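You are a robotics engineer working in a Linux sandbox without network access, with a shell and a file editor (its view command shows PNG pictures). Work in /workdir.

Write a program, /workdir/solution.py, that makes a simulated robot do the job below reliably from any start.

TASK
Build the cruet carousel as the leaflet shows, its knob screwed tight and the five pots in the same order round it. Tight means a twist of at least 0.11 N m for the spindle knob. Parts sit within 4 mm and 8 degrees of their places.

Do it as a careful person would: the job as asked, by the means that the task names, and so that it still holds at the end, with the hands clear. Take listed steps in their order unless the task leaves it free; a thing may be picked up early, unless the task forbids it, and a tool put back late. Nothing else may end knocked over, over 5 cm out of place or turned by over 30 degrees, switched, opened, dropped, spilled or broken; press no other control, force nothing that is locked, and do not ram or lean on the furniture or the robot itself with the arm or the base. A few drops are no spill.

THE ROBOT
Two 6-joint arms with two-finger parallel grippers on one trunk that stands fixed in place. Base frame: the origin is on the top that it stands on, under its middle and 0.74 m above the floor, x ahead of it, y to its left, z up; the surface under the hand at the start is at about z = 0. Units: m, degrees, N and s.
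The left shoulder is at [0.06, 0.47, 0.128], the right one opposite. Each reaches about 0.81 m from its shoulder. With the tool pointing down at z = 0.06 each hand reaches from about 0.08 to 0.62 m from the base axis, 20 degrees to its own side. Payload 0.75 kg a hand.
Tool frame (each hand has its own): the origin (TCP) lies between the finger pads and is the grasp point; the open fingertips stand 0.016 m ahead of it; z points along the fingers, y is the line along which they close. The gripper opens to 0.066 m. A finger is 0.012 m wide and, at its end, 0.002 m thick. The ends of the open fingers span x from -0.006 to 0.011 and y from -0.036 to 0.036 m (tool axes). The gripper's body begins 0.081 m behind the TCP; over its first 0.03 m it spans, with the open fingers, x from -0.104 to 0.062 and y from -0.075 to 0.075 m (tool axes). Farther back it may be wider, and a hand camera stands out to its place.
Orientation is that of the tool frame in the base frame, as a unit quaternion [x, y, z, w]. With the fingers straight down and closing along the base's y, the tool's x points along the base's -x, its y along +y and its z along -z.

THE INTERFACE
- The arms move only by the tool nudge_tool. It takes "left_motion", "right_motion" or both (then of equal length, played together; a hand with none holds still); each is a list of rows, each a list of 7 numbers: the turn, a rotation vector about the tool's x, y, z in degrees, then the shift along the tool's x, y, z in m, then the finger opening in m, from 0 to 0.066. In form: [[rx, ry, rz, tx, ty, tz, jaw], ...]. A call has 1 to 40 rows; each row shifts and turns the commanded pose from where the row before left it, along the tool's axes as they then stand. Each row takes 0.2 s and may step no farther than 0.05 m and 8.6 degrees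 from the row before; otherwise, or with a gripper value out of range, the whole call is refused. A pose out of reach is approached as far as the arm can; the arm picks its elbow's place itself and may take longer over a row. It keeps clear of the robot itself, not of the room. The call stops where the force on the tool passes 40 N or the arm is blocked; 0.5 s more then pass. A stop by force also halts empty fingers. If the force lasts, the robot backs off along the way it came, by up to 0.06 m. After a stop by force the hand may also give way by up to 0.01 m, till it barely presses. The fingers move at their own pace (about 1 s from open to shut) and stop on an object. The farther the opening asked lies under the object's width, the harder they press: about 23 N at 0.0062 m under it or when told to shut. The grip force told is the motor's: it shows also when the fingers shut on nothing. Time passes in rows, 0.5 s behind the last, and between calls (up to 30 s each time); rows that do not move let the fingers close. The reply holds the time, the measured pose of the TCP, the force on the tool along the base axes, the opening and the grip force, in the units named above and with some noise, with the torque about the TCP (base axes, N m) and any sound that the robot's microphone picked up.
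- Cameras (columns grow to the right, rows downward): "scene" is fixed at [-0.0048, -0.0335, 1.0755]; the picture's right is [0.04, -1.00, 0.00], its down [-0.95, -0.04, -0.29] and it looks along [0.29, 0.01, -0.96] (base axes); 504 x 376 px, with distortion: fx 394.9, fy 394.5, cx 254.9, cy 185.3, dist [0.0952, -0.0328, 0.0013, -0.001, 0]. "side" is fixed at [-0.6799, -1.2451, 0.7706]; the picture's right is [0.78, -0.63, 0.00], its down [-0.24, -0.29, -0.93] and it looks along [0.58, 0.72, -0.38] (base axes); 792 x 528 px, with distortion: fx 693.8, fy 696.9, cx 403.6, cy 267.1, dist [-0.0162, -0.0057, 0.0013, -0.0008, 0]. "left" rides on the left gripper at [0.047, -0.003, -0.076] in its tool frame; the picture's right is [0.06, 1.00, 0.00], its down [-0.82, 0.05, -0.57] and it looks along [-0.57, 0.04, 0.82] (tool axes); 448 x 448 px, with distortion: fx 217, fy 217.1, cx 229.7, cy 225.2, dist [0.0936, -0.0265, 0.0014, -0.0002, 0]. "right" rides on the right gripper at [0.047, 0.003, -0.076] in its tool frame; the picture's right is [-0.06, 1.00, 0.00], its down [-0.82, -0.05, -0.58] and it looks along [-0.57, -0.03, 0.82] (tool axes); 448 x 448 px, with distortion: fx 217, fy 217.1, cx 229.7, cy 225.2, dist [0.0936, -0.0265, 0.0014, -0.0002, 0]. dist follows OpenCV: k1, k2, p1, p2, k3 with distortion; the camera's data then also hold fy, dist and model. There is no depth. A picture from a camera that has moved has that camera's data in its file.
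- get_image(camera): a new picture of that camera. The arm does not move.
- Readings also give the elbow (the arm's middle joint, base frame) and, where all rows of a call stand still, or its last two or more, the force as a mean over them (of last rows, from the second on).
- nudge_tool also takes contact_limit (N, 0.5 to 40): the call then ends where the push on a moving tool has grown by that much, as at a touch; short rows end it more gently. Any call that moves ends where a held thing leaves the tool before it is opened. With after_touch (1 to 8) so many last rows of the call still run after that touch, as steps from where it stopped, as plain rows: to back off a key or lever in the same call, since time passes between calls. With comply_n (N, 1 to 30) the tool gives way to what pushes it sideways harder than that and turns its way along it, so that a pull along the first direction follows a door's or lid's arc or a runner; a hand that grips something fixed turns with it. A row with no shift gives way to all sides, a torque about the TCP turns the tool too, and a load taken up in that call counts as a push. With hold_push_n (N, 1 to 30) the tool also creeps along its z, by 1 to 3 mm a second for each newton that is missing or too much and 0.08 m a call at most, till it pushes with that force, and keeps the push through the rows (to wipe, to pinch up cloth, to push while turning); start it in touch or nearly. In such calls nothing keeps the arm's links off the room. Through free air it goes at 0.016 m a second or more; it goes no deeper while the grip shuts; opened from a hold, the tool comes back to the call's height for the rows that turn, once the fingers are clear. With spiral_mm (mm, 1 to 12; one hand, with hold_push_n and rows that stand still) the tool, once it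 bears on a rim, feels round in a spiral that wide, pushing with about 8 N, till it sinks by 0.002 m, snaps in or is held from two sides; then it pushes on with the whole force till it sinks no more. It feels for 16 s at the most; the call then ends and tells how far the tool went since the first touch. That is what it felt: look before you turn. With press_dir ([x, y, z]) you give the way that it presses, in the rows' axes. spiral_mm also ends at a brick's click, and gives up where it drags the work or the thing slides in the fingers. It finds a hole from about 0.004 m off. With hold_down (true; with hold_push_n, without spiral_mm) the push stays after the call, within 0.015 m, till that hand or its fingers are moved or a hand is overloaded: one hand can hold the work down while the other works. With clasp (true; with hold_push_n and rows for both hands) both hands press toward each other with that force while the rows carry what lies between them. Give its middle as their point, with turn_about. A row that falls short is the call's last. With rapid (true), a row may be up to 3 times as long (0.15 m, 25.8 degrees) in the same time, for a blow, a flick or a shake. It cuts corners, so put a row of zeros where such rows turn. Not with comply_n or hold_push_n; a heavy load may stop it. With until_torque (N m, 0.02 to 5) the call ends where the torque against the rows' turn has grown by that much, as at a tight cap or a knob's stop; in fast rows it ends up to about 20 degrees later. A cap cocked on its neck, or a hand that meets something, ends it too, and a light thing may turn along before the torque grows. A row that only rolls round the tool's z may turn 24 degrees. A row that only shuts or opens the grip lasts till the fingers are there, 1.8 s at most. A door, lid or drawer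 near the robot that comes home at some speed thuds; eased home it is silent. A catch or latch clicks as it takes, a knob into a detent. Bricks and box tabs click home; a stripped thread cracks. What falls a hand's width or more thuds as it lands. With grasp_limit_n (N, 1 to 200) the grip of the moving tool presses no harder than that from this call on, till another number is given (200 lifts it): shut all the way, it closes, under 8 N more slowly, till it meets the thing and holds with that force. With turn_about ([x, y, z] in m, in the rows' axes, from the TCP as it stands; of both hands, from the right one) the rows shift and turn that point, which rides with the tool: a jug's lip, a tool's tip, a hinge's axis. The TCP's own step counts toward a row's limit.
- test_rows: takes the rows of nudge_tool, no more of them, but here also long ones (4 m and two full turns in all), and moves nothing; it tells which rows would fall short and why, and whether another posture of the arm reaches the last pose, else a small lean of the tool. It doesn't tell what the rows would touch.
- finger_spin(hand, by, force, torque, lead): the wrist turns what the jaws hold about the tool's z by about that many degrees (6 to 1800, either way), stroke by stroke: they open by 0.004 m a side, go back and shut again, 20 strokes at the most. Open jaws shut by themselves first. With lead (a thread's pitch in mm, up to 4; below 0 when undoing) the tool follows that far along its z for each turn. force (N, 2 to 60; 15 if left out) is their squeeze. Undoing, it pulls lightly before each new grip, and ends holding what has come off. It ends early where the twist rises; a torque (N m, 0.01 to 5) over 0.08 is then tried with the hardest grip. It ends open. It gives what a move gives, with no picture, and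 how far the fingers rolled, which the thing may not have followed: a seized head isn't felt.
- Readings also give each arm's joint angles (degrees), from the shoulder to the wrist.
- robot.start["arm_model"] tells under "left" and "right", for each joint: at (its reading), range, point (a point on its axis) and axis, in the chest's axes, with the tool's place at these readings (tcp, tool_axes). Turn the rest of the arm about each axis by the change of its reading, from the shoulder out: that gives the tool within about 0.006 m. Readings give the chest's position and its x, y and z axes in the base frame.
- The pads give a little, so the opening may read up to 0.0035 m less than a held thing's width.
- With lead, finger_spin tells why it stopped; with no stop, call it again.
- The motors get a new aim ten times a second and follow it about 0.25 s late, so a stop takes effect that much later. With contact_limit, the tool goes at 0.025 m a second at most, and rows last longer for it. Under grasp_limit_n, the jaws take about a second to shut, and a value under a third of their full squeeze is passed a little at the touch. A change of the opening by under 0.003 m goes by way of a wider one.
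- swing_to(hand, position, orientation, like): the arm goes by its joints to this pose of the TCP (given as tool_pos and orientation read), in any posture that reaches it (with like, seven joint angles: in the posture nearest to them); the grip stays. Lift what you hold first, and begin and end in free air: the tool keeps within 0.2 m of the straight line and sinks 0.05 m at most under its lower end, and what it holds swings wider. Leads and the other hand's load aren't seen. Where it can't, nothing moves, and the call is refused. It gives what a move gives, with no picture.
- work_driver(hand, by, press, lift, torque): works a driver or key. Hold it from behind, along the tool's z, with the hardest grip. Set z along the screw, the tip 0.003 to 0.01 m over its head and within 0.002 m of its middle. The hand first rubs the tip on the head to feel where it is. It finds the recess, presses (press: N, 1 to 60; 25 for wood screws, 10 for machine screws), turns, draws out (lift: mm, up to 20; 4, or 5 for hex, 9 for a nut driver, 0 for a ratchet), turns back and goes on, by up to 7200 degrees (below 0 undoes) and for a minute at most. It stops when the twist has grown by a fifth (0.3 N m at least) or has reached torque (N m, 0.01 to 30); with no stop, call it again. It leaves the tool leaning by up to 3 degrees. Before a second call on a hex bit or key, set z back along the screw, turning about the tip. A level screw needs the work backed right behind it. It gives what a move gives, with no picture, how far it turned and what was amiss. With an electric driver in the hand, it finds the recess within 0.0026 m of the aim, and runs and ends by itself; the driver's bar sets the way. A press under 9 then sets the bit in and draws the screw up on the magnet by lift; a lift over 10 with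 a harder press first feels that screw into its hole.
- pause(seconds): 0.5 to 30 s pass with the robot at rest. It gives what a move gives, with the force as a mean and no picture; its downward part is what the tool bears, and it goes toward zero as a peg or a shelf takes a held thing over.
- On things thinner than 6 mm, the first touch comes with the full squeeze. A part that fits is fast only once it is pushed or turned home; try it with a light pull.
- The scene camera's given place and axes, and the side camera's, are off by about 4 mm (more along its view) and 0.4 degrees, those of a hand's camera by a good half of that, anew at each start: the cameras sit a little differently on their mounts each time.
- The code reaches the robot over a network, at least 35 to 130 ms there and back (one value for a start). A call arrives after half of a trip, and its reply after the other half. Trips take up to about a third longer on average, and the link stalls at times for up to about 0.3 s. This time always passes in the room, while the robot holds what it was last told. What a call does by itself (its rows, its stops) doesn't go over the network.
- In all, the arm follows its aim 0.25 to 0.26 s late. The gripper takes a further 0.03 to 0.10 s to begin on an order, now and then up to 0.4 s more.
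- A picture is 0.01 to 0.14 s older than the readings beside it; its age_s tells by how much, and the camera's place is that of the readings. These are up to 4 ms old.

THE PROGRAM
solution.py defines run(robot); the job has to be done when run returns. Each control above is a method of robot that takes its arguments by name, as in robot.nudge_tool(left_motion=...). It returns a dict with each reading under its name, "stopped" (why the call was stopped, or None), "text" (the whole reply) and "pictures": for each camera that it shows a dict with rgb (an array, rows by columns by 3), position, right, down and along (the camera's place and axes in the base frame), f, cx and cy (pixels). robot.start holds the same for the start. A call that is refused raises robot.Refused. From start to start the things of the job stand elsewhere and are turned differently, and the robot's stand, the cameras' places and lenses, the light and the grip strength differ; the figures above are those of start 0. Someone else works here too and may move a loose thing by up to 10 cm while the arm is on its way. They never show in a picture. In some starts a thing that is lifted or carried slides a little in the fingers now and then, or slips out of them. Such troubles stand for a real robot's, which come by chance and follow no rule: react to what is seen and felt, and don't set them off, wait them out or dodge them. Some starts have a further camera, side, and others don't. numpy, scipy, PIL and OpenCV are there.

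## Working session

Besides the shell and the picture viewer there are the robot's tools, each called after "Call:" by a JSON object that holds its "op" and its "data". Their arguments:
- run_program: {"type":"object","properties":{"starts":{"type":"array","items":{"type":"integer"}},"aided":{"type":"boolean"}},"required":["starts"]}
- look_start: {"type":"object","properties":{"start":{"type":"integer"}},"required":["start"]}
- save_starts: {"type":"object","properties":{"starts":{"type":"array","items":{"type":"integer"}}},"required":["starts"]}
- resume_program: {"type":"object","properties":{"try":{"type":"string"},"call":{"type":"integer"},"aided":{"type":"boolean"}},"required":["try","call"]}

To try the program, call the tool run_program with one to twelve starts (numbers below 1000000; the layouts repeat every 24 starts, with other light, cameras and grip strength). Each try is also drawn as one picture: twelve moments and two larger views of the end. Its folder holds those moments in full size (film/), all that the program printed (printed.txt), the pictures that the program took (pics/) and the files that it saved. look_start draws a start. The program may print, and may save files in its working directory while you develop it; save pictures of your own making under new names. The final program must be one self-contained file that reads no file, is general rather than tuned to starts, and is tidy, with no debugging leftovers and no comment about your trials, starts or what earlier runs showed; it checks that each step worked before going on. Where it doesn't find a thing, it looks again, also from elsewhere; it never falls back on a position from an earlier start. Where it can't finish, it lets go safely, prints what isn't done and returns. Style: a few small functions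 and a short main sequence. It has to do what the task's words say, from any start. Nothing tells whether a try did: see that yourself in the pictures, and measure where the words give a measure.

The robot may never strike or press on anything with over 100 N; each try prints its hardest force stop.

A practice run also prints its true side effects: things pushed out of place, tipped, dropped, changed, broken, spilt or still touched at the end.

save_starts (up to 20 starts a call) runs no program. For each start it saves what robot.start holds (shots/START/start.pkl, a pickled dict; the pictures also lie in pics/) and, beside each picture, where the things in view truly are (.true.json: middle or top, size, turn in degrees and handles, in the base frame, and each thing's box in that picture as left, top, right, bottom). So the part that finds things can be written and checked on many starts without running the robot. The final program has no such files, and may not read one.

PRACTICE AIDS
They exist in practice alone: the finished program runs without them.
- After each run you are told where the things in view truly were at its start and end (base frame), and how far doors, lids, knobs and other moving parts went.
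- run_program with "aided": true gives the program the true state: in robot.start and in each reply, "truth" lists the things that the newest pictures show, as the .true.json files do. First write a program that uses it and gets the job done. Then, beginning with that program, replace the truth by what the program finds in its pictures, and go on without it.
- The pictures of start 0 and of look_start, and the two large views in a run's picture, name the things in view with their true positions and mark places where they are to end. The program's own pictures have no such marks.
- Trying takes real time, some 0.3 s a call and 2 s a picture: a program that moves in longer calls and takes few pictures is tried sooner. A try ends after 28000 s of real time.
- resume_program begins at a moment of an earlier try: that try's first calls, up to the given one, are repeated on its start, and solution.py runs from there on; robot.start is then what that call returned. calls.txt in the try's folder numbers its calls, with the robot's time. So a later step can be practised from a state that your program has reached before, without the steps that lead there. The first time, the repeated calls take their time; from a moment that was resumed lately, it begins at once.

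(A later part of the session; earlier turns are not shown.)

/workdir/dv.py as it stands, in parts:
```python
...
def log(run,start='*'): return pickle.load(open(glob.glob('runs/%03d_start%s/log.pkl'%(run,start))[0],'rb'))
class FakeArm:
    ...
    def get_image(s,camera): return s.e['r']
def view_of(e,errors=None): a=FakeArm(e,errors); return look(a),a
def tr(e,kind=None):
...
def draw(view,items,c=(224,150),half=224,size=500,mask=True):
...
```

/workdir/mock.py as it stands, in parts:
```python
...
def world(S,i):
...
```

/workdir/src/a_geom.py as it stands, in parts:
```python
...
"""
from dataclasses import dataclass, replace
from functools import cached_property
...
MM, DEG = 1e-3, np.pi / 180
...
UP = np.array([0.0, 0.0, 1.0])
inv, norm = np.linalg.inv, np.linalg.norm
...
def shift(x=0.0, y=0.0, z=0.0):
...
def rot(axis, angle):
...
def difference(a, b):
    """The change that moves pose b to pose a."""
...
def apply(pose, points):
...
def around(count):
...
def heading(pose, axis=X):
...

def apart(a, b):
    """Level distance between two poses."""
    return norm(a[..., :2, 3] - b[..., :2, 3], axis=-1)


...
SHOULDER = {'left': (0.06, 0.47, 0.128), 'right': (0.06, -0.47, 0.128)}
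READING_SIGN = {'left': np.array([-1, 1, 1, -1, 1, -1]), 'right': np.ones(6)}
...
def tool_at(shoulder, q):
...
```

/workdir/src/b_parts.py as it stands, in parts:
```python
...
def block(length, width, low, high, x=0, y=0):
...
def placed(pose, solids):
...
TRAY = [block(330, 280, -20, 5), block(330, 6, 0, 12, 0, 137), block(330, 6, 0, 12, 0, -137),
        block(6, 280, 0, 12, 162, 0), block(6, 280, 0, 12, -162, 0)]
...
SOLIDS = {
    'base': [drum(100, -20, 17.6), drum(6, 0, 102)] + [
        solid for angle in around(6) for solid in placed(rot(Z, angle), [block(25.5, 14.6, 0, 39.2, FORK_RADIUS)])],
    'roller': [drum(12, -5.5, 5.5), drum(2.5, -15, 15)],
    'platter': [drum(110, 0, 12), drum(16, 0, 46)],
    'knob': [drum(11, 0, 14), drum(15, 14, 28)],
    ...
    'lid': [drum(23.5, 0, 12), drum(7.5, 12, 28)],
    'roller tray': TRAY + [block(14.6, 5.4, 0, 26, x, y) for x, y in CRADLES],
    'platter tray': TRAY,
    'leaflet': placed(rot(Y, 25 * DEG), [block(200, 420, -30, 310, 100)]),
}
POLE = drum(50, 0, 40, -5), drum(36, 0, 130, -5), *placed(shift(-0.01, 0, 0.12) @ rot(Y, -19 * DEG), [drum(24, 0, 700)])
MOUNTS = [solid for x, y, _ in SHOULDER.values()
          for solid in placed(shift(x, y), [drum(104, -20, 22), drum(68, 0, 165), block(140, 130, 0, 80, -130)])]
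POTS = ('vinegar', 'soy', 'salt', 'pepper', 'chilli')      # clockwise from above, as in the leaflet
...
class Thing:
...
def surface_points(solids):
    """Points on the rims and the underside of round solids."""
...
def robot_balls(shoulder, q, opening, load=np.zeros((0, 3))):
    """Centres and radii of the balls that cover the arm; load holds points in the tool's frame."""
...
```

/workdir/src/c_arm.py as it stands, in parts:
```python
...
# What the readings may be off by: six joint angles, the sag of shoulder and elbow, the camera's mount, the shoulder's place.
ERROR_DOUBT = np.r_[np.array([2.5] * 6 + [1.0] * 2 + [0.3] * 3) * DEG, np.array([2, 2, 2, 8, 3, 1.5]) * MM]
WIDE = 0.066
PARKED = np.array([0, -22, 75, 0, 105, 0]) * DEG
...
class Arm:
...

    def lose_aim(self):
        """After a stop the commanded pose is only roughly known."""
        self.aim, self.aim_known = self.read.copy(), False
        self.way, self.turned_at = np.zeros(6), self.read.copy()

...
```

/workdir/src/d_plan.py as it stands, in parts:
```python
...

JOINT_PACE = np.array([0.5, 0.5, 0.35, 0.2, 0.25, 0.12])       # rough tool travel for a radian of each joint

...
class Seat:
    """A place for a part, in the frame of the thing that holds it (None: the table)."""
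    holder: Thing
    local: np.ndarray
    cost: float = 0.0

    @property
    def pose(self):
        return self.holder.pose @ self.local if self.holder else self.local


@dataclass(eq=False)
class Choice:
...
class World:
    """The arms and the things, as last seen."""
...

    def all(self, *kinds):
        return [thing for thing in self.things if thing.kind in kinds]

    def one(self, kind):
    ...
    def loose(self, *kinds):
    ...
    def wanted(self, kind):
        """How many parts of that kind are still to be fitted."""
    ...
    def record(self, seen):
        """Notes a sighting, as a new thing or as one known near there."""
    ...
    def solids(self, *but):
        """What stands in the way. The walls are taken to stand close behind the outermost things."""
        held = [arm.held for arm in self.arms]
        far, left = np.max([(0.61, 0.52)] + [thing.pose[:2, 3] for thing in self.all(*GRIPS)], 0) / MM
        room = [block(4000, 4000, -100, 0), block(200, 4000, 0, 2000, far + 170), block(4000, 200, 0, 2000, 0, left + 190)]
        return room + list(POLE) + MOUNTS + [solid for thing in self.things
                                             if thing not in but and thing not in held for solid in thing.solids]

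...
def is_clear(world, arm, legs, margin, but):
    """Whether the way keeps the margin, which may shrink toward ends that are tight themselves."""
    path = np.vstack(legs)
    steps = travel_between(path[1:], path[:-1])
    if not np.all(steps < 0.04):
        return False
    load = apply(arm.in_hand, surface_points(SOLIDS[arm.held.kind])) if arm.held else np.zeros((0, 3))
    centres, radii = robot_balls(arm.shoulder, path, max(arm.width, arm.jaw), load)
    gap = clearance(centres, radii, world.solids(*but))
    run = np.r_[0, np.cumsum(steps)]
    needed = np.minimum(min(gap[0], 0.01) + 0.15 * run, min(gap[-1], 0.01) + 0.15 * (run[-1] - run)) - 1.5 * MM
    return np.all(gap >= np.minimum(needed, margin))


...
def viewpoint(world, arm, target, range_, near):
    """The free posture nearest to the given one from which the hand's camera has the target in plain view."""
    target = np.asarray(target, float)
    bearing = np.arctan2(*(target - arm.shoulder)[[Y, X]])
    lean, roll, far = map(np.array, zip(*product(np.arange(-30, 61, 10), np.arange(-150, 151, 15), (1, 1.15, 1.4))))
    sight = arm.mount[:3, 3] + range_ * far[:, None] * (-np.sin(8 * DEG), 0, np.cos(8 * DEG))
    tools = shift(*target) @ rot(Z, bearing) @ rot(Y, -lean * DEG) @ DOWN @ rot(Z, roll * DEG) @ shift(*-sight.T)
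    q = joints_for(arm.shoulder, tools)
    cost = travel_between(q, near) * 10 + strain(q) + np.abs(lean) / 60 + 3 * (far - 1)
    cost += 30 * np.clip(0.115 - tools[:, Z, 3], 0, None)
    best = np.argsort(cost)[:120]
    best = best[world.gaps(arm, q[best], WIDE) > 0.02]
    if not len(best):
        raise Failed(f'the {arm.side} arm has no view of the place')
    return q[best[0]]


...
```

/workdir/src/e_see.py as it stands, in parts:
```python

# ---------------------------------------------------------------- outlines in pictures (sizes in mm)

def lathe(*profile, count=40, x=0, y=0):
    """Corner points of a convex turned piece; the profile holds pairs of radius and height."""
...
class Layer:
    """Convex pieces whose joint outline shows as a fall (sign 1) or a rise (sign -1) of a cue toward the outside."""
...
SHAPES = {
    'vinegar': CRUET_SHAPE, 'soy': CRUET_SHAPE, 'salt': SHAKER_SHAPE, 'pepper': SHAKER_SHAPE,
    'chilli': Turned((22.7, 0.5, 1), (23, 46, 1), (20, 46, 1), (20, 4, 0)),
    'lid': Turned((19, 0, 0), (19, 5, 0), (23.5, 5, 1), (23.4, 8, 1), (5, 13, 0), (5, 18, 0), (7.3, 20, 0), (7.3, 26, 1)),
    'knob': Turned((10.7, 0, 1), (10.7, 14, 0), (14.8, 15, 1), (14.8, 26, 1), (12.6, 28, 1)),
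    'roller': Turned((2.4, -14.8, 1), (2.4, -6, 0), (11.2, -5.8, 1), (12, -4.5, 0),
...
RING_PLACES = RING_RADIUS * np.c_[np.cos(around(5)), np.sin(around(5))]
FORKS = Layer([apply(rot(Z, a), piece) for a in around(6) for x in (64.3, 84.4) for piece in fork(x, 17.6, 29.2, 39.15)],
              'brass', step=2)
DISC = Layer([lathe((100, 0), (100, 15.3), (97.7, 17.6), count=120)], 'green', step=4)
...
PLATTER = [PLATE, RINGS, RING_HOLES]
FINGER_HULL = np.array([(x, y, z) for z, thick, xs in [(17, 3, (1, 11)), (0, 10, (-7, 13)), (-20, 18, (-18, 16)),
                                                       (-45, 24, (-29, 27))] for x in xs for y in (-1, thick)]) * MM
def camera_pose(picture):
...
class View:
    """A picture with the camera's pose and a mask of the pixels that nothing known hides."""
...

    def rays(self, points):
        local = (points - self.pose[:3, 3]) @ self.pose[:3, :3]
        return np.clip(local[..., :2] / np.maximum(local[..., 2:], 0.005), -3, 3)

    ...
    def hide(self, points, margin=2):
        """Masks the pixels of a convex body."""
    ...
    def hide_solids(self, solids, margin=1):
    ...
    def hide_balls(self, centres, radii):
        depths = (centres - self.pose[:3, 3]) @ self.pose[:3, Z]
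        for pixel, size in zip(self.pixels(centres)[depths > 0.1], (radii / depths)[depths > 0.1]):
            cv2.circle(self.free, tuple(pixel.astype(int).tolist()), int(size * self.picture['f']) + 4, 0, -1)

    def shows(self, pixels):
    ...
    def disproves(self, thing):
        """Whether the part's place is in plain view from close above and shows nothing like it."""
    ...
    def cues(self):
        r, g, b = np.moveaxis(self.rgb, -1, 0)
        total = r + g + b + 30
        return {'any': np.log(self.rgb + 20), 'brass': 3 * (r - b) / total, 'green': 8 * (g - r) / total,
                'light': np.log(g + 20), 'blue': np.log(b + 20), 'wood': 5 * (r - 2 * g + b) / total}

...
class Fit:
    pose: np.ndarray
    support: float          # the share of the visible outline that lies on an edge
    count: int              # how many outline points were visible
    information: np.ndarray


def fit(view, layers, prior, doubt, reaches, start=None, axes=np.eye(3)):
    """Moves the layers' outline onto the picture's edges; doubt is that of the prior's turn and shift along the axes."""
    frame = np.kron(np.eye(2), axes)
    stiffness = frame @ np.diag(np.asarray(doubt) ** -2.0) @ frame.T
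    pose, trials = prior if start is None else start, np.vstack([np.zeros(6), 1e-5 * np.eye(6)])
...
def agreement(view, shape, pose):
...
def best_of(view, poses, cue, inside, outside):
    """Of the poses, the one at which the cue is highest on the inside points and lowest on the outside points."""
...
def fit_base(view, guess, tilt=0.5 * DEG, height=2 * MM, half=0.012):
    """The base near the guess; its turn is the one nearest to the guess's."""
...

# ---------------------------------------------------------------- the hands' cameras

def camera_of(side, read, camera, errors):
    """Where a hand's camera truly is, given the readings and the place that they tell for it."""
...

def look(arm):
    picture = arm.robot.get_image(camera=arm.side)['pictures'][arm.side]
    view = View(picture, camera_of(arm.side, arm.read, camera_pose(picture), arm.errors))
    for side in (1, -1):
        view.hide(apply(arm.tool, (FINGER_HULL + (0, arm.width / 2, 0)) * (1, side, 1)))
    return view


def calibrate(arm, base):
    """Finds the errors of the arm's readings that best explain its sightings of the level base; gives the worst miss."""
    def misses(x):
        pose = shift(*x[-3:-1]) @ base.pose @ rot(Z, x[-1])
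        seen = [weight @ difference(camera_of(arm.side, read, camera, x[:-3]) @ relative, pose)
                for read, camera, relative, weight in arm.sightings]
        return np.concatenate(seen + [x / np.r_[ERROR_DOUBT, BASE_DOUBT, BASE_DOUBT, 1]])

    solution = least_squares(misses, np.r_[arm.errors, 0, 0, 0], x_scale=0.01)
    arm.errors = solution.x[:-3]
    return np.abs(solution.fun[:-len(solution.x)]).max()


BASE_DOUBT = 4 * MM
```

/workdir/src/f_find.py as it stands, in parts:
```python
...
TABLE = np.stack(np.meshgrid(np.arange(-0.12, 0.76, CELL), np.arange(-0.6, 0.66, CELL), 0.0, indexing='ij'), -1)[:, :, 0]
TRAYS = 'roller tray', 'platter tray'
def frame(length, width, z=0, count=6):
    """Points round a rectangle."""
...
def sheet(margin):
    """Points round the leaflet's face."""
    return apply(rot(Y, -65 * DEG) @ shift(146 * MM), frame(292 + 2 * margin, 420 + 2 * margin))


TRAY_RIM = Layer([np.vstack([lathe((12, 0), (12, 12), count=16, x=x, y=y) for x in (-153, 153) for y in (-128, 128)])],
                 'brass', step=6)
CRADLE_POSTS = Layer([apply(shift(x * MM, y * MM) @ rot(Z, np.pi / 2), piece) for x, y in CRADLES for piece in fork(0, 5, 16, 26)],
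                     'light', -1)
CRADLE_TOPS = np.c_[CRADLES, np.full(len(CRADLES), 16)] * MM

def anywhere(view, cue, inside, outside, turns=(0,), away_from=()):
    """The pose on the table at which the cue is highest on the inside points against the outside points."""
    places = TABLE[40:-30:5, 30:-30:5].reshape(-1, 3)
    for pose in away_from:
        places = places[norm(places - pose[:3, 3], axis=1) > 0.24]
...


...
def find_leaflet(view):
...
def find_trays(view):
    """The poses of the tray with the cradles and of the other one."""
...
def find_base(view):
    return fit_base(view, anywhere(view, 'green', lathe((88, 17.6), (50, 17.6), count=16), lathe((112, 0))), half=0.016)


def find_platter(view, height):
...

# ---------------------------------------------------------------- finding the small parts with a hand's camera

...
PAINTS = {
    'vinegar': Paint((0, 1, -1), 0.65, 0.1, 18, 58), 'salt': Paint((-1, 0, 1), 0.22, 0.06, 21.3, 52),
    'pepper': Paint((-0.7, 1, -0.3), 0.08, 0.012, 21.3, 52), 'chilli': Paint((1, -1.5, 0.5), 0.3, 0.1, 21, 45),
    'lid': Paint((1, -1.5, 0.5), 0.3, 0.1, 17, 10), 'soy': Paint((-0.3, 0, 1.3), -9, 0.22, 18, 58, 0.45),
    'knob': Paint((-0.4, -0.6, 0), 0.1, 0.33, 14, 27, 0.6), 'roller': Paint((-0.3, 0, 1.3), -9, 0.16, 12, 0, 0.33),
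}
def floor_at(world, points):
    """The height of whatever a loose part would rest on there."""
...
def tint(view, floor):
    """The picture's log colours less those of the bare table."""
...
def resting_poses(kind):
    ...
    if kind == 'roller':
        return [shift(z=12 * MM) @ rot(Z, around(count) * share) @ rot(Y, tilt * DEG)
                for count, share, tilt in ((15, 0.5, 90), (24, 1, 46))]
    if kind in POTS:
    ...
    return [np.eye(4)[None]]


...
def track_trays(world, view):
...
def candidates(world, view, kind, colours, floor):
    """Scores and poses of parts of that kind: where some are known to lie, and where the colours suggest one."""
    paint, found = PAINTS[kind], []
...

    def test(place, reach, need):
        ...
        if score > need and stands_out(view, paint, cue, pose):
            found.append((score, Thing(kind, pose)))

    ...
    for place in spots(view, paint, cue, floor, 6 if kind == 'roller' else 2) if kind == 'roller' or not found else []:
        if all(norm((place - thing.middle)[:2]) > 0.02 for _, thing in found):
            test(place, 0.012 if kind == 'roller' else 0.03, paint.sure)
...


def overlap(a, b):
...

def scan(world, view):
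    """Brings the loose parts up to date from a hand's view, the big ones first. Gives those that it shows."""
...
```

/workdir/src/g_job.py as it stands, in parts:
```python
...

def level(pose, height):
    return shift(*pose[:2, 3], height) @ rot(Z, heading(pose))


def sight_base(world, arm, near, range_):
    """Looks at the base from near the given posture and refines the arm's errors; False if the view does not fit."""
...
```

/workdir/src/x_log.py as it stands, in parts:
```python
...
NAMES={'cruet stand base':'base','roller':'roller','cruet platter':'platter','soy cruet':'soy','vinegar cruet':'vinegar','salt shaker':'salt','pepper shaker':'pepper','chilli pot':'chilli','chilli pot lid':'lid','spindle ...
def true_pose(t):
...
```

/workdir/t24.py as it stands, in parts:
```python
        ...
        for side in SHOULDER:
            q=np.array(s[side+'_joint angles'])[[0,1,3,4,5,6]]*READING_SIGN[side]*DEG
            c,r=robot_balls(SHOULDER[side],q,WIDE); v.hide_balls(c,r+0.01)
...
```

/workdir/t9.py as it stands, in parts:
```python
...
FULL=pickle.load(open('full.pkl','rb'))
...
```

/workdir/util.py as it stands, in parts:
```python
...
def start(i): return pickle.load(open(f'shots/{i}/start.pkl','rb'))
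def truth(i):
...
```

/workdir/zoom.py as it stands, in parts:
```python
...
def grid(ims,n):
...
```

View /workdir/v/c.png

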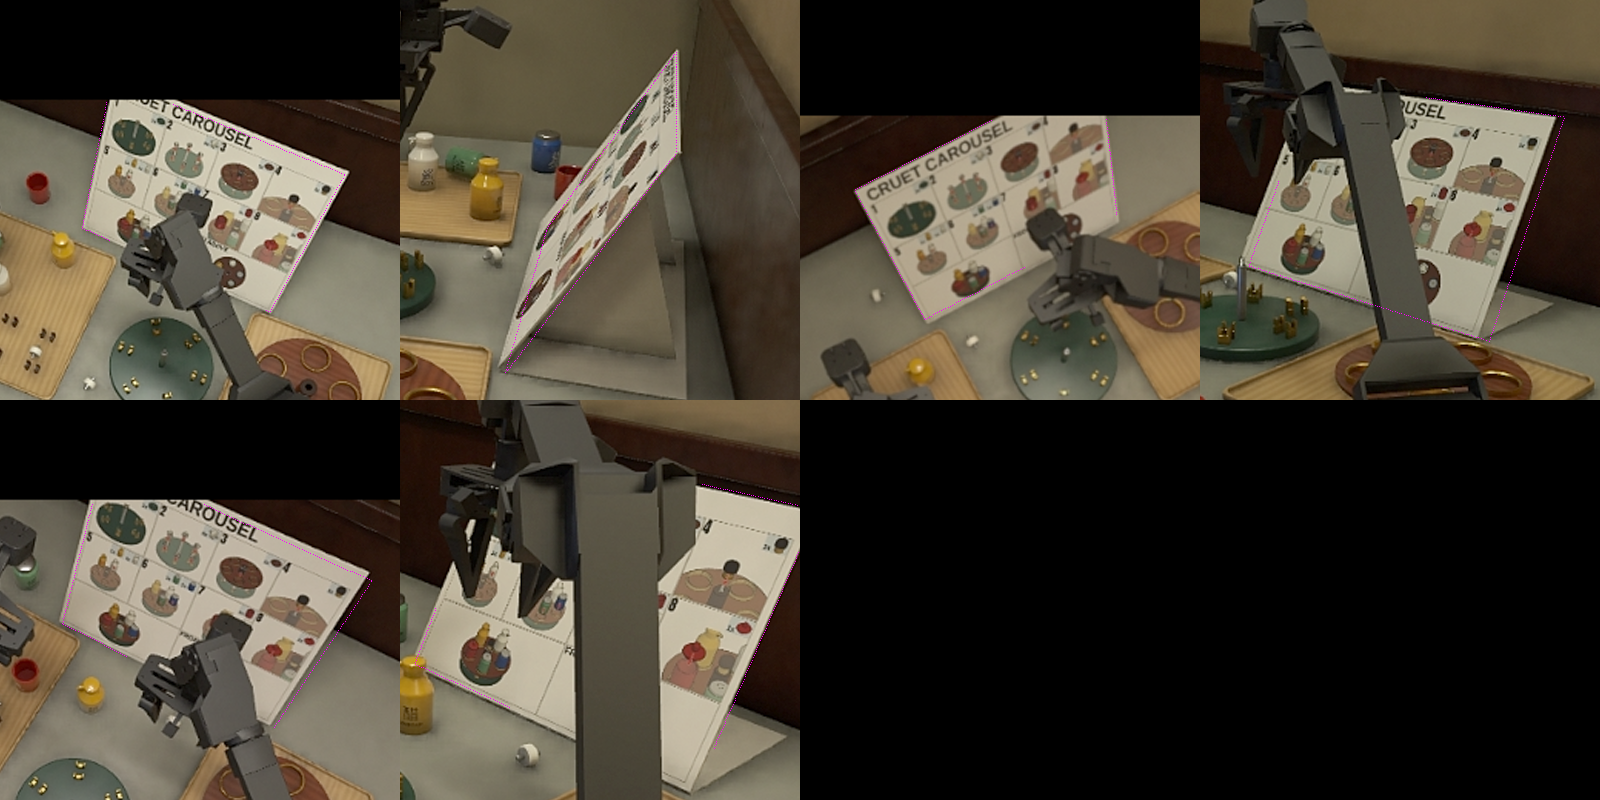

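```bash
cd /workdir && python - <<'E'
import re
p='src/f_find.py'; s=open(p).read()
s=s.replace("return apply(rot(Y, -65 * DEG) @ shift(146 * MM), frame(292 + 2 * margin, 420 + 2 * margin))","return apply(rot(Y, -62 * DEG) @ shift(151 * MM), frame(297 + 2 * margin, 420 + 2 * margin))")
s=s.replace("""    return fit_base(view, anywhere(view, 'green', lathe((88, 17.6), (50, 17.6), count=16), lathe((112, 0))), half=0.016)""",
"""    return fit_base(view, anywhere(view, 'teal', lathe((88, 17.6), (50, 17.6), count=16), lathe((112, 0))), half=0.016)""")
open(p,'w').write(s)
p='src/b_parts.py'; s=open(p).read()
s=s.replace("rot(Y, 25 * DEG), [block(200","rot(Y, 28 * DEG), [block(200")
open(p,'w').write(s)
p='src/e_see.py'; s=open(p).read()
s=s.replace("""                'light': np.log(g + 20),""","""                'teal': np.minimum(4 * (g - r) / total, 0.2) - np.log(g + 20) / 2,
                'light': np.log(g + 20),""")
open(p,'w').write(s)
E
cat > t23.py <<'E'
from dv import *
from util import start,truth
ims=[]
def wrap(a,p): return (a+p/2)%p-p/2
def cases():
    for st in (22,15,38,27):
        for e in log(17,st):
            if e['name']=='get_image' and e['kw']['camera']=='scene' and tr(e,'base'):
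                yield 'p%d'%st,e['r']['pictures']['scene'],e['r'],dict(tr(e)); break
    for i in list(range(24))+list(range(100,120)):
        s=start(i); yield str(i),s['pictures']['scene'],s,{mock.NAMES[t['name']]:mock.true_pose(S,t) for t in truth(i)}
for name,pic,s,T in cases():
    v=View(pic,camera_pose(pic)); t0=time.time()
    for side in SHOULDER:
        q=np.array(s[side+'_joint angles'])[[0,1,3,4,5,6]]*READING_SIGN[side]*DEG if side+'_joint angles' in s else PARKED
        c,r=robot_balls(SHOULDER[side],q,WIDE); v.hide_balls(c,r+0.01)
    v.hide_solids(list(POLE)+MOUNTS)
    F={'leaflet':find_leaflet(v)}; v.hide(apply(F['leaflet'],sheet(3)))
    p=find_platter(v,5*MM); b=find_base(v); F['base'],F['platter']=b.pose,p.pose
    if p.support>0.45: v.hide_solids(Thing('platter',p.pose).solids)
    F['roller tray'],F['platter tray']=find_trays(v)
    line='%s %.1fs b%.2f/%d p%.2f/%d'%(name,time.time()-t0,b.support,b.count,p.support,p.count)
    for k,per in (('leaflet',360),('roller tray',360),('platter tray',180),('base',60),('platter',72)):
        line+=' | %3.0f %3.0f'%(apart(F[k],T[k])/MM,wrap((heading(F[k])-heading(T[k]))/DEG,per)) if k in T else ' |   -   -'
    print(line)
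    im=draw(v,[([Layer([sheet(0)],'blue')],F['leaflet'],(255,0,255)),([TRAY_RIM,CRADLE_POSTS],F['roller tray'],(255,0,0)),([TRAY_RIM],F['platter tray'],(255,0,0)),([DISC,FORKS],F['base'],(0,0,255)),(PLATTER,F['platter'],(0,255,0))],(252,188),252,504)[64:-64]
    cv2.putText(im,name,(2,14),0,0.5,(0,255,255)); ims.append(im)
pickle.dump(ims,open('v/ims.pkl','wb'))
cv2.imwrite('v/c.png',grid(ims[:4],2))
E
python t23.py
```

```text
p22 2.7s b0.72/233 p0.83/243 |   -   - |   -   - |   1  -1 |   4  -0 |   3  -1
p15 2.2s b0.76/229 p0.78/247 |   -   - |   -   - |   -   - |   3  -1 |   4   1
p38 2.1s b0.70/235 p0.81/238 |   -   - |   -   - |   -   - |   2   1 |   2   0
p27 1.9s b0.93/175 p0.86/212 |   -   - |  10   0 |   -   - |   8   0 |   7   0
0 2.0s b0.80/239 p0.73/251 |   -   - |   -   - |   8   0 |   6   3 |   7   0
1 2.0s b0.85/118 p0.69/103 |   -   - |   6  -0 |   -   - |   5  -1 |   7  -0
2 2.0s b0.77/169 p0.26/90 |   -   - |   2  -0 |   -   - |   3   1 |  49  22
3 2.0s b0.76/210 p0.82/238 |   -   - |   -   - |   7  -0 |   8  -1 |   8   0
4 2.0s b0.77/210 p0.66/202 |   -   - |   -   - |   3  -0 |   5   0 |   3  -0
5 1.9s b0.14/107 p0.88/249 |   -   - |   3  -0 |   -   - | 550 -16 |   1  -0
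6 1.9s b0.74/129 p0.15/103 |   -   - |   8  -0 |   -   - |   7  -1 | 423  -6
7 1.9s b0.74/226 p0.76/233 |   -   - |  14  -0 |   -   - |  12   0 |  13  -0
8 1.9s b0.80/178 p0.69/207 |   -   - |   5   0 |   -   - |   6  -0 |   5   0
9 2.0s b0.72/209 p0.78/217 |   -   - |   -   - |   3  -0 |   6   0 |   3  -0
10 2.0s b0.37/175 p0.77/227 |   -   - |   9   0 |   -   - | 130   1 |   9   0
11 1.9s b0.77/212 p0.77/219 |   -   - |   -   - |  12   0 |  12   1 |  13   0
12 1.9s b0.19/64 p0.70/212 |   -   - |   6  -0 |   -   - | 447 -13 |   9  -1
13 1.8s b0.78/231 p0.80/254 |   -   - |   -   - |  14   0 |  14   0 |  15  -0
14 1.8s b0.25/127 p0.68/224 |   -   - |   -   - |  16   0 | 308  27 |  17  -0
15 1.8s b0.75/229 p0.79/247 |   -   - |   -   - |   3   0 |   3  -1 |   4   1
16 1.9s b0.78/236 p0.73/252 |   -   - |   -   - |   8  -0 |   9   1 |   8   0
17 1.9s b0.79/112 p0.12/210 |   -   - |  10   0 |   -   - |  11   0 | 602 -22
18 2.5s b0.75/173 p0.83/212 |   -   - |   -   - |   9   0 |  10  -1 |   7  -0
19 1.8s b0.75/79 p0.15/190 |   -   - |   7   1 |   -   - |   9  -0 | 671  30
20 1.8s b0.70/235 p0.66/231 |   -   - |   -   - |   4   0 |   2   1 |   3   0
21 1.8s b0.23/175 p0.68/184 |   -   - |   -   - |   6  -0 |  72  -2 |   7  -0
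22 2.0s b0.77/166 p0.07/152 |  18   2 |   -   - |   -   - |   3  -0 | 690  12
23 2.4s b0.76/234 p0.19/139 |   -   - |  27  90 |   -   - |  13   1 | 114  24
100 3.0s b0.77/175 p0.56/179 |   -   - |   -   - |   4  -0 |   3  -1 |   4  -2
101 2.2s b0.76/156 p0.08/252 |   9  -1 |   -   - |   -   - |   2   2 | 293 -22
102 1.8s b0.34/94 p0.67/112 |   -   - |   2  -0 |   -   - |  40  27 |   2  -0
103 2.2s b0.73/217 p0.78/233 |   -   - |   4   0 |   -   - |   3   1 |   3   0
104 2.1s b0.76/251 p0.20/134 |  17   2 |   -   - |   -   - |  11  -1 | 521  25
105 2.1s b0.82/121 p0.71/194 |   -   - |   2   0 |   -   - |   2  -1 |   3   0
106 3.1s b0.71/259 p0.92/297 |   -   - |   -   - |   0  -0 |   4  -1 |   2  -0
107 3.0s b0.72/236 p0.74/253 |   -   - |   -   - |   9  -0 |   7   1 |   8  -0
108 3.1s b0.70/252 p0.75/255 |   -   - |   3  -1 |   -   - |   3   0 |   6  -1
109 2.7s b0.78/193 p0.72/244 |   -   - |   -   - |   2   0 |   6   1 |   3   0
110 1.8s b0.75/249 p0.70/237 |   -   - |   -   - |   3  -0 |   2   0 |   2  -0
111 1.8s b0.78/238 p0.77/270 |   -   - |  13   0 |   -   - |  13   0 |  15   1
112 1.8s b0.78/228 p0.69/255 |   -   - |  11   1 |   -   - |   9   1 |   5   0
113 2.2s b0.79/239 p0.82/277 |   -   - |   -   - |   6   0 |   5   1 |   7   1
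114 2.0s b0.83/174 p0.80/220 |   -   - |   -   - |   5   0 |   3   0 |   4   0
115 1.9s b0.75/220 p0.76/236 |   -   - |   7   1 |   -   - |   3   1 |   1   0
116 2.0s b0.80/233 p0.72/236 |   -   - |   -   - |  15   0 |  13  -1 |  15   0
117 2.0s b0.74/153 p0.84/145 |   -   - |   -   - |  12  -0 |   9  -1 |  10  -0
118 2.0s b0.24/106 p0.68/133 |   -   - |  10  -0 |   -   - |  72  14 |  11  -0
119 2.0s b0.18/66 p0.70/210 |   -   - |   1   0 |   -   - | 311  -3 |   3   0
```

View /workdir/v/c.png

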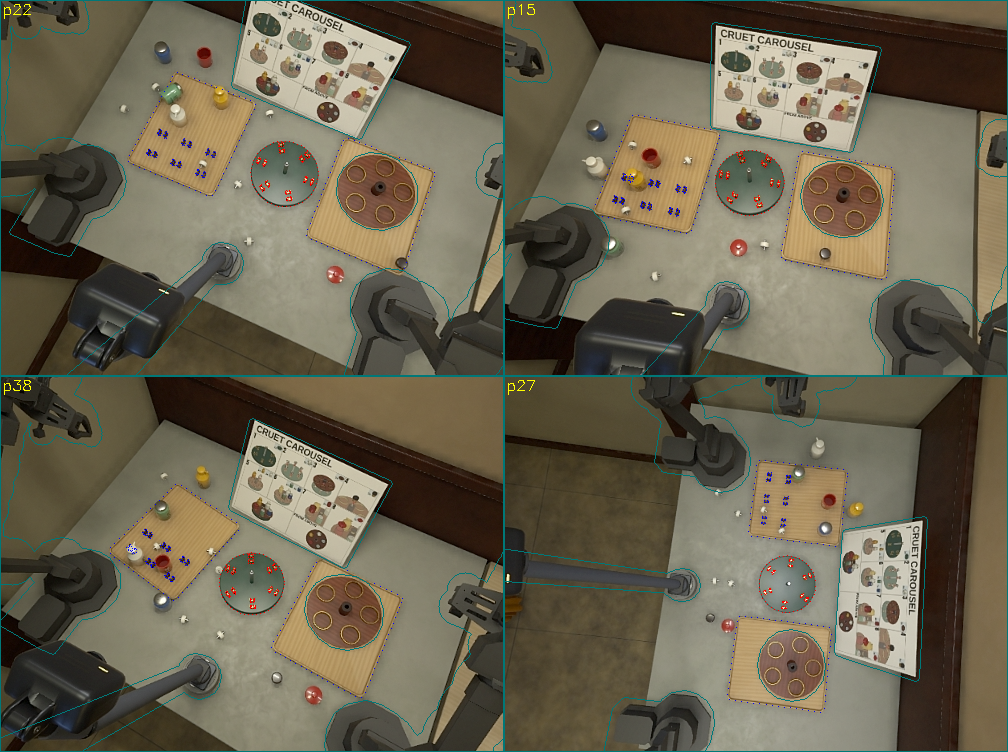

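```bash
cd /workdir && python - <<'E'
from util import truth
import numpy as np
for i in range(24):
    r=[(round(t['centre'][2]*1000),t['tilt']) for t in truth(i) if t['name']=='roller']
    o=[(t['name'][:6],round((t['centre'][2]-t['size'][2]/2)*1000),t['tilt']) for t in truth(i) if t['name']!='roller' and (t['tilt']>2 or round((t['centre'][2]-t['size'][2]/2)*1000) not in (0,5))]
    print(i,r,o)
E
cat > t25.py <<'E'
from t9 import *
from types import SimpleNamespace as NS
def fresh(L):
    w=World.__new__(World); w.things=[]; w.arms=[]; w.chance=np.random.default_rng(0)
    e=[e for e in L if e['name']=='get_image' and e['kw']['camera']=='scene'][2]
    pic=e['r']['pictures']['scene']; v=View(pic,camera_pose(pic))
    v.hide_solids(list(POLE)+MOUNTS)
    l=find_leaflet(v); v.hide(apply(l,sheet(3))); p=find_platter(v,5*MM).pose; b=find_base(v).pose
    v.hide_solids(Thing('platter',p).solids); r,t=find_trays(v)
    d=shift(*(tr(e,'base')[0][1]-b)[:2,3])
    w.things=[Thing(k,d@x) for k,x in (('leaflet',l),('platter',p),('base',b),('roller tray',r),('platter tray',t))]
    return w
ims=[]
for st in map(int,sys.argv[1].split(',')):
    L=log(17,st); w=fresh(L); truthall=[]; phase='sweep'
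    for e in L:
        if e['name']!='get_image' or 'tag' not in e: continue
        for k,p in tr(e):
            if k in PAINTS:
                truthall=[x for x in truthall if not (x.kind==k and (k!='roller' or apart(x.pose,p)<0.02))]+[Thing(k,p)]
        v,a=view_of(e,FULL[(st,e['kw']['camera'])]); t=time.time(); n0=set(map(id,w.things)); old=list(w.things)
        seen=scan(w,v); dt=time.time()-t
        def err(x):
            c=[norm(x.middle-y.middle) for y in truthall if y.kind==x.kind]
            return '%s%s:%.0f'%('+' if id(x) not in n0 else '',x.kind[:3],min(c)/MM if c else -1)
        print(st,e['n'],a.side[0],e['tag'][:5],'%.1fs'%dt,' '.join(map(err,seen)),' '.join('-'+err(x) for x in old if x not in w.things))
        if e['tag']=='sweep':
            ims.append(draw(v,[([SHAPES[x.kind]],x.pose,(255,0,255)) for x in seen],(224,224),224,400)); cv2.putText(ims[-1],str(e['n']),(2,14),0,0.5,(0,255,255))
    print('END',' '.join(err(x) for x in w.loose(*PAINTS)),len(w.loose(*PAINTS)))
cv2.imwrite('v/c.png',grid(ims[:16],4))
E
python t25.py 22
```

```text
0 [(12, 10), (17, 10), (17, 10), (17, 10), (12, 10), (12, 10)] []
1 [(17, 10), (12, 10), (17, 10), (12, 10), (17, 10), (12, 10)] []
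2 [(12, 10), (17, 10), (17, 10), (17, 10), (17, 10), (12, 10)] []
3 [(12, 10), (17, 10), (12, 10), (17, 10), (12, 10), (12, 10)] []
4 [(17, 10), (12, 10), (12, 10), (17, 10), (12, 10), (17, 10)] []
5 [(12, 10), (17, 10), (12, 10), (12, 10), (12, 72), (12, 10)] []
6 [(12, 10), (12, 10), (12, 10), (12, 10), (17, 10), (12, 10)] []
7 [(17, 10), (12, 10), (12, 10), (12, 10), (12, 10), (12, 10)] []
8 [(17, 10), (12, 10), (12, 10), (12, 10), (12, 10), (17, 10)] []
9 [(12, 10), (17, 10), (12, 10), (17, 10), (12, 10), (17, 10)] []
10 [(17, 103), (12, 10), (12, 10), (17, 2), (12, 10), (17, 10)] []
11 [(17, 10), (12, 10), (17, 10), (12, 10), (12, 10), (12, 10)] [('chilli', 2, 8)]
12 [(12, 10), (17, 10), (17, 10), (17, 10), (12, 10), (12, 42)] []
13 [(12, 10), (12, 10), (17, 10), (12, 10), (17, 10), (12, 10)] []
14 [(12, 130), (12, 10), (17, 10), (12, 10), (17, 8), (12, 10)] []
15 [(12, 10), (12, 10), (17, 10), (17, 10), (12, 41), (17, 10)] []
16 [(12, 10), (12, 10), (12, 10), (12, 10), (12, 10), (17, 10)] []
17 [(17, 10), (12, 10), (12, 10), (17, 135), (17, 10), (17, 10)] []
18 [(12, 10), (12, 10), (17, 10), (17, 10), (17, 10), (17, 10)] []
19 [(12, 10), (12, 90), (17, 10), (17, 10), (12, 10), (12, 10)] []
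20 [(12, 10), (17, 10), (17, 10), (17, 10), (12, 10), (17, 10)] []
21 [(17, 135), (17, 10), (12, 10), (12, 10), (12, 10), (17, 10)] []
22 [(12, 162), (12, 135), (12, 10), (12, 10), (17, 10), (12, 10)] [('pepper', -4, 91), ('cruet ', 1, 0)]
23 [(17, 10), (12, 10), (12, 10), (17, 0), (12, 10), (17, 135)] []
22 27 l sweep 1.6s +rol:0 +rol:1 
22 29 l sweep 1.3s rol:0 
22 31 l sweep 1.5s +sal:2 +pep:10 +rol:1 +rol:2 
22 33 l sweep 2.0s +chi:2 +soy:1 rol:2 +rol:1 
22 35 l sweep 2.1s chi:2 soy:0 pep:12 rol:2 rol:0 
22 37 l rolle 4.4s rol:1 rol:1 
22 39 l rolle 2.6s rol:0 rol:1 
22 41 l rolle 1.7s sal:3 pep:10 rol:1 rol:1 
22 43 l soy 1.4s soy:0 chi:2 +lid:805 pep:11 rol:0 
22 45 l rolle 3.6s chi:3 +lid:781 sal:2 rol:1 -lid:805
22 47 l peppe 2.4s chi:1 lid:786 pep:11 rol:1 
22 49 l vineg 3.4s +vin:1 
22 51 l rolle 1.8s +rol:1 
22 53 l salt 1.1s sal:1 chi:1 
22 55 l chill 2.0s chi:1 sal:1 -lid:786
22 58 r sweep 2.3s rol:2 
22 60 r sweep 1.1s rol:4 
22 62 r sweep 1.3s +lid:0 rol:1 
22 64 r sweep 1.9s rol:1 
22 66 r sweep 1.6s  
22 68 r sweep 1.4s +soy:592 +rol:313 
22 70 r rolle 3.0s rol:1 rol:5 
22 72 r lid 5.1s +kno:1 
22 74 r knob 3.2s lid:3 kno:2 
END kno:2 rol:313 soy:592 lid:3 rol:1 vin:1 rol:5 soy:0 chi:1 rol:1 rol:1 pep:11 sal:1 rol:1 rol:1 15
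```

View /workdir/v/c.png

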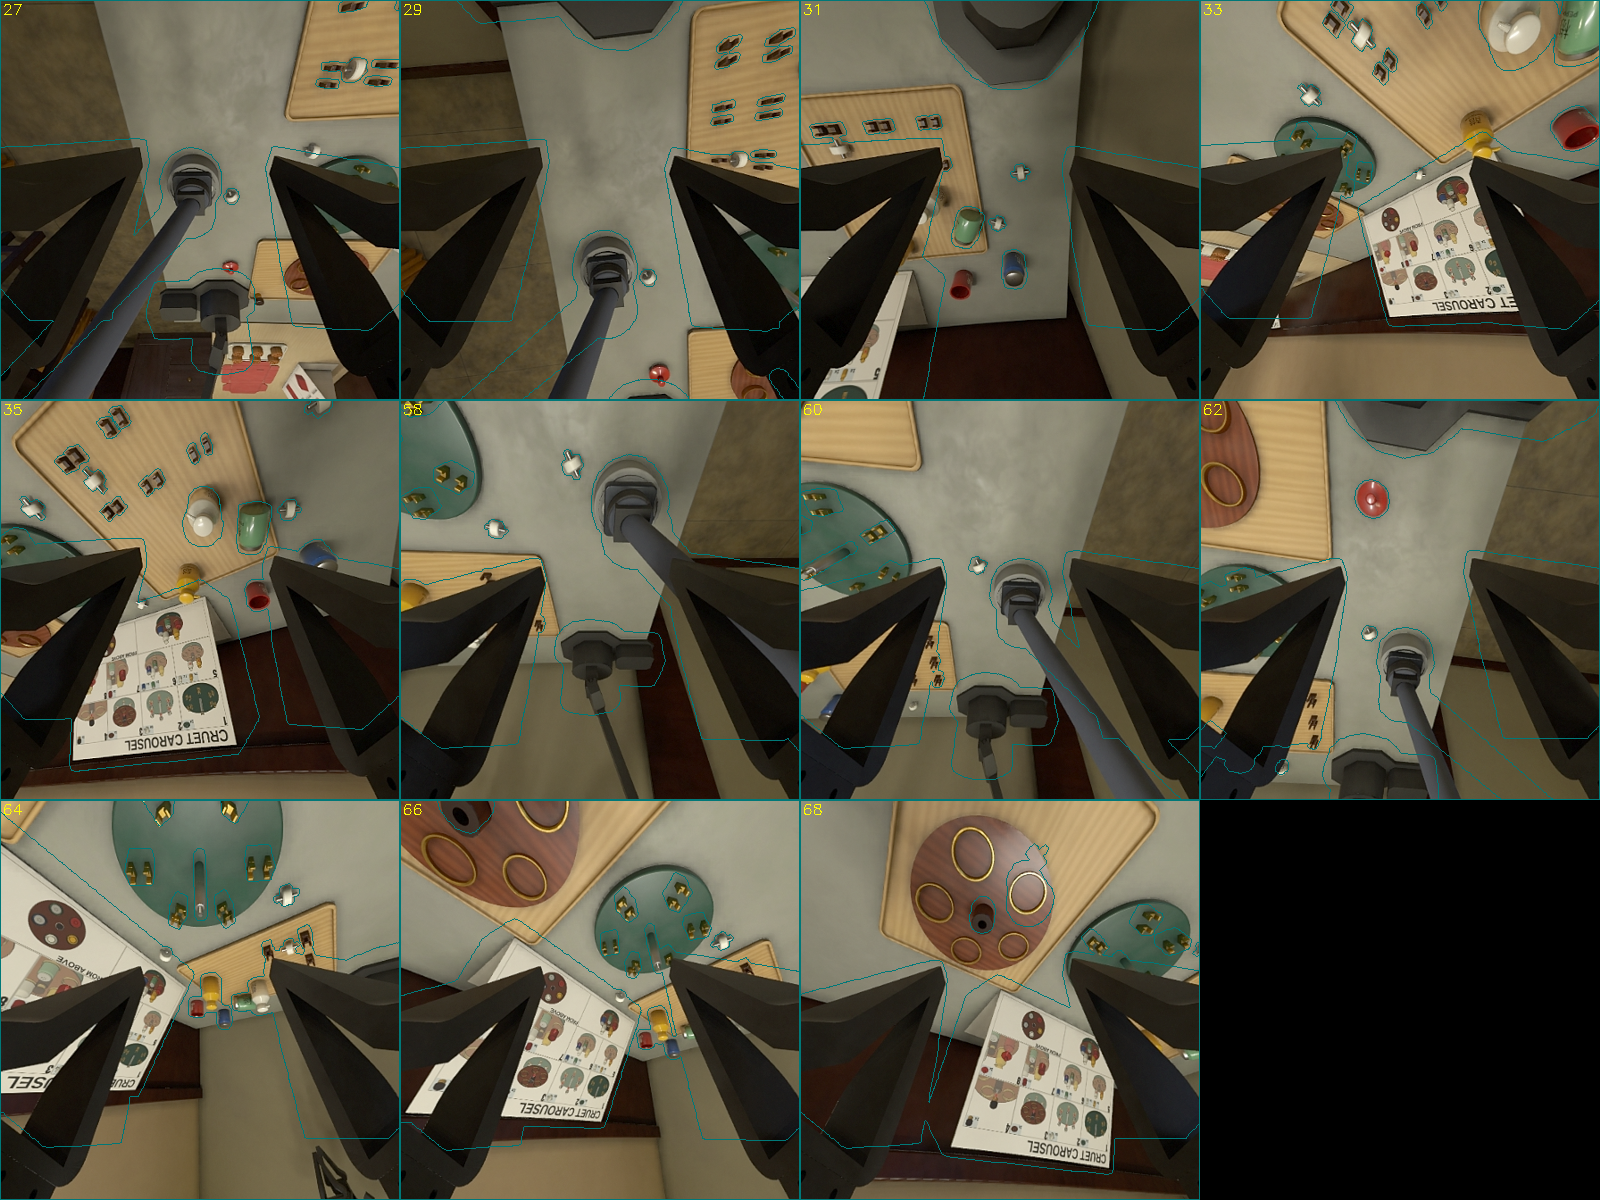

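```bash
cd /workdir && cp -r src old/src_$(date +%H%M) && python - <<'E'
p='src/f_find.py'; s=open(p).read()
a=s.index("def anywhere("); b=s.index("# ---------------------------------------------------------------- finding the small parts")
s=s[:a]+'''def anywhere(view, cue, inside, outside, turns=(0,), away_from=(), by=0.24):
    """The pose on the table at which the cue is highest on the inside points against the outside points."""
    places = TABLE[40:-30:5, 30:-30:5].reshape(-1, 3)
    for pose in away_from:
        places = places[norm(places - pose[:3, 3], axis=1) > by]
    cue = cv2.GaussianBlur(view.cues[cue], (0, 0), 1.5)
    return max((best_of(view, shift(*places.T) @ rot(Z, turn * DEG), cue, inside, outside) for turn in turns),
               key=lambda pair: pair[1])[0]


def fit_flat(view, layers, guess, reaches):
    return fit(view, layers, guess, [1e-4, 1e-4, 5 * DEG, 0.02, 0.02, 1e-4], reaches)


def find_leaflet(view):
    pose = anywhere(view, 'blue', sheet(-15), sheet(20), range(-30, 31, 6))
    return fit_flat(view, [Layer([sheet(0)], 'blue', step=4)], pose, (8, 5, 3)).pose


def find_trays(view):
    """The poses of the tray with the cradles and of the other one."""
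    poses = []
    for _ in TRAYS:
        pose = anywhere(view, 'brass', frame(300, 250, 5), frame(360, 310), range(-90, 90, 9), poses)
        poses.append(fit_flat(view, [TRAY_RIM], pose, (10, 6, 3)).pose)
    ways = np.array([pose @ rot(Z, turn) for pose in poses for turn in around(2)])
    dark = -cv2.erode(view.cues['light'], np.ones((5, 5)))
    pose, _ = best_of(view, ways, dark, CRADLE_TOPS, np.vstack([CRADLE_TOPS + (side, 0, 0) for side in (-0.03, 0.03)]))
    return pose, max(poses, key=lambda other: apart(other, pose))


def find_disc(view, kind, height):
    """The pose of the base or the platter, anywhere at that height; None if it does not show."""
    cue, radius, top = ('teal', 100, 17.6) if kind == 'base' else ('wood', 110, 6)
    inside, outside = lathe((radius - 9, top), (radius / 2, top), count=16), lathe((radius + 13, 0))
    tried = []
    for _ in range(6):
        tried.append(anywhere(view, cue, inside + height * UP, outside + height * UP, away_from=tried, by=0.04))
        found = FITTERS[kind](view, shift(z=height) @ tried[-1], half=0.016)
        if found.good:
            return level(found.pose, height)
    return None


'''+s[b:]
a=s.index("def scan(")
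s=s[:a]+'''def hide_fixtures(world, view):
    """Masks what would be taken for a small part."""
    leaflet, base, platter = (world.one(kind) for kind in ('leaflet', 'base', 'platter'))
    view.hide(apply(leaflet.pose, np.vstack([sheet(5), sheet(5) * (1.4, 1, 0)])))
    view.hide_solids(world.stand, 3)
    view.hide_solids(world.one('roller tray').solids[len(TRAY):] + platter.solids[platter.fitted:])
    if platter.fitted:
        rings = np.vstack([lathe((26.5, 11), x=x, y=y) for x, y in RING_PLACES])
        view.hide_balls(apply(platter.pose, rings), np.zeros(len(rings)))
    else:
        view.hide_solids(base.solids[1:])


def scan(world, view):
    """Brings the loose parts up to date from a hand's view, the big ones first. Gives those that it shows."""
    view.hide_solids([solid for thing in world.all(*PAINTS) if thing.fitted for solid in thing.solids])
    track_trays(world, view)
    hide_fixtures(world, view)
    floor = floor_at(world, TABLE)
    colours, seen = tint(view, floor), []
    for group in (POTS + ('lid',), ('roller', 'knob')):
        kinds = [kind for kind in group if world.wanted(kind)]
        found = [entry for kind in kinds for entry in candidates(world, view, kind, colours, floor)]
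        for _, need, new in sorted(found, key=lambda entry: entry[1] - entry[0]):
            if agreement(view, SHAPES[new.kind], new.pose) > need and not any(overlap(new, other) for other in seen):
                seen.append(world.record(new))
                view.hide_solids(new.solids)
        for thing in world.loose(*kinds):
            if thing not in seen and (any(overlap(thing, other) for other in seen) or view.disproves(thing)):
                world.things.remove(thing)
        view.hide_solids([solid for thing in world.loose(*kinds) for solid in thing.solids])
    return seen
'''
s=s.replace("found.append((score, Thing(kind, pose)))","found.append((score, need, Thing(kind, pose)))")
s=s.replace("for _, thing in found):","for _, _, thing in found):")
s=s.replace('''"""Scores and poses of parts of that kind: where some are known to lie, and where the colours suggest one."""''','''"""Parts of that kind where some are known to lie or the colours suggest one, each with its score and the score needed."""''')
s=s.replace('''        return [shift(z=12 * MM) @ rot(Z, around(count) * share) @ rot(Y, tilt * DEG)
                for count, share, tilt in ((15, 0.5, 90), (24, 1, 46))]''','''        return [shift(z=12 * MM) @ rot(Z, around(15) / 2) @ rot(Y, np.pi / 2),
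                shift(z=12 * MM) @ rot(Z, around(24)) @ rot(Y, 46 * DEG)]''')
open(p,'w').write(s)

p='src/e_see.py'; s=open(p).read()
s=s.replace("""    information: np.ndarray

""","""    information: np.ndarray

    @property
    def good(self):
        return self.support > 0.5 and self.count > 40

""")
s=s.replace("""# ---------------------------------------------------------------- the hands' cameras
""","""FITTERS = {'base': fit_base, 'platter': fit_platter}


# ---------------------------------------------------------------- the hands' cameras
""")
a=s.index("def look(arm)")
s=s[:a]+'''def look(arm):
    """A new picture of the hand's camera, with the fingers masked."""
    picture = arm.robot.get_image(camera=arm.side)['pictures'][arm.side]
    view = View(picture, camera_of(arm.side, arm.read, camera_pose(picture), arm.errors))
    opening, margin = (arm.width + 8 * MM, 0) if arm.held else (arm.width, 2)
    for side in (1, -1):
        view.hide(apply(arm.tool, (FINGER_HULL + (0, opening / 2, 0)) * (1, side, 1)), margin)
    return view


def calibrate(arm, base):
    """Finds the errors of the arm's readings that best explain its sightings of the level base; gives the worst miss."""
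    def misses(x):
        pose = base.pose @ rot(Z, x[-1])
        seen = [weight @ difference(camera_of(arm.side, read, camera, x[:-1]) @ relative, pose)
                for read, camera, relative, weight in arm.sightings]
        return np.concatenate(seen + [x / np.r_[ERROR_DOUBT, 1]])

    solution = least_squares(misses, np.r_[arm.errors, 0], x_scale=0.01)
    arm.errors = solution.x[:-1]
    return np.abs(solution.fun[:-len(solution.x)]).max()
'''
s=s.replace('''    def rays(self, points):''','''    def copy(self):
        twin = copy(self)
        twin.free = self.free.copy()
        return twin

    def rays(self, points):''')
s=s.replace("int(size * self.picture['f']) + 4, 0, -1)","int(size * self.picture['f']) + 3, 0, -1)")
open(p,'w').write(s)

p='src/a_geom.py'; s=open(p).read()
s=s.replace("from dataclasses import","from copy import copy\nfrom dataclasses import")
s=s.replace('''def apart(a, b):''','''def level(pose, height):
    return shift(*pose[:2, 3], height) @ rot(Z, heading(pose))


def apart(a, b):''')
open(p,'w').write(s)

p='src/c_arm.py'; s=open(p).read()
s=s.replace("np.array([2, 2, 2, 8, 3, 1.5]) * MM","np.array([2, 2, 2, 12, 9, 1.5]) * MM")
open(p,'w').write(s)

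p='src/d_plan.py'; s=open(p).read()
s=s.replace('''    def all(self, *kinds):''','''    @property
    def stand(self):
        """The robot's fixed parts, which lie off their places by as much as the scene camera errs."""
        return placed(shift(*np.mean([arm.errors[14:16] for arm in self.arms], 0) * (0.7, 0.95)), list(POLE) + MOUNTS)

    def all(self, *kinds):''')
s=s.replace('''        return room + list(POLE) + MOUNTS + [solid for thing in self.things
                                             if thing not in but and thing not in held for solid in thing.solids]''','''        return room + self.stand + [solid for thing in self.things
                                    if thing not in but and thing not in held for solid in thing.solids]''')
s=s.replace('''    """Whether the way keeps the margin, which may shrink toward ends that are tight themselves."""''','''    """Whether the way keeps the margin and passes over all that may stand unseen; both may shrink toward its ends."""''')
s=s.replace('''    load = apply(arm.in_hand, surface_points(SOLIDS[arm.held.kind])) if arm.held else np.zeros((0, 3))
    centres, radii = robot_balls(arm.shoulder, path, max(arm.width, arm.jaw), load)
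''','''    centres, radii = robot_balls(arm.shoulder, path, max(arm.width, arm.jaw), arm.load)
    tools, lowest = tool_at(arm.shoulder, path), (centres[..., Z] - radii).min(1)
    if np.any(lowest < np.minimum(np.minimum(*(lowest[i] + apart(tools, tools[i]) - 0.025 for i in (0, -1))), TALLEST)):
        return False
''')
s=s.replace("JOINT_PACE = ","TALLEST = 0.105         # no loose thing stands higher\nJOINT_PACE = ")
s=s.replace("cost += 30 * np.clip(0.115 - tools[:, Z, 3], 0, None)","cost += 80 * np.clip(TALLEST + 0.015 - tools[:, Z, 3], 0, None)")
open(p,'w').write(s)
p='src/c_arm.py'; s=open(p).read()
s=s.replace('''    def lose_aim(self):''','''    @property
    def load(self):
        """Points on the held part, in the tool's frame."""
        return apply(self.in_hand, surface_points(SOLIDS[self.held.kind])) if self.held else np.zeros((0, 3))

    def lose_aim(self):''')
open(p,'w').write(s)
E
python - <<'E'
s=open('/workdir/t25.py').read()
s=s.replace("w.arms=[];","w.arms=[NS(held=None,errors=np.zeros(17))]*2;").replace("find_platter(v,5*MM).pose","find_disc(v,'platter',5*MM)").replace("find_base(v).pose","find_disc(v,'base',0)")
open('/workdir/t25.py','w').write(s)
E
python t25.py 22,15,38,27
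```

```text
Traceback (most recent call last):
  File "/workdir/t25.py", line 21, in <module>
    v,a=view_of(e,FULL[(st,e['kw']['camera'])]); t=time.time(); n0=set(map(id,w.things)); old=list(w.things)
        ~~~~~~~^^^^^^^^^^^^^^^^^^^^^^^^^^^^^^^^
  File "/workdir/dv.py", line 12, in view_of
    def view_of(e,errors=None): a=FakeArm(e,errors); return look(a),a
                                                            ~~~~^^^
  File "src", line 1128, in look
AttributeError: 'FakeArm' object has no attribute 'held'
```

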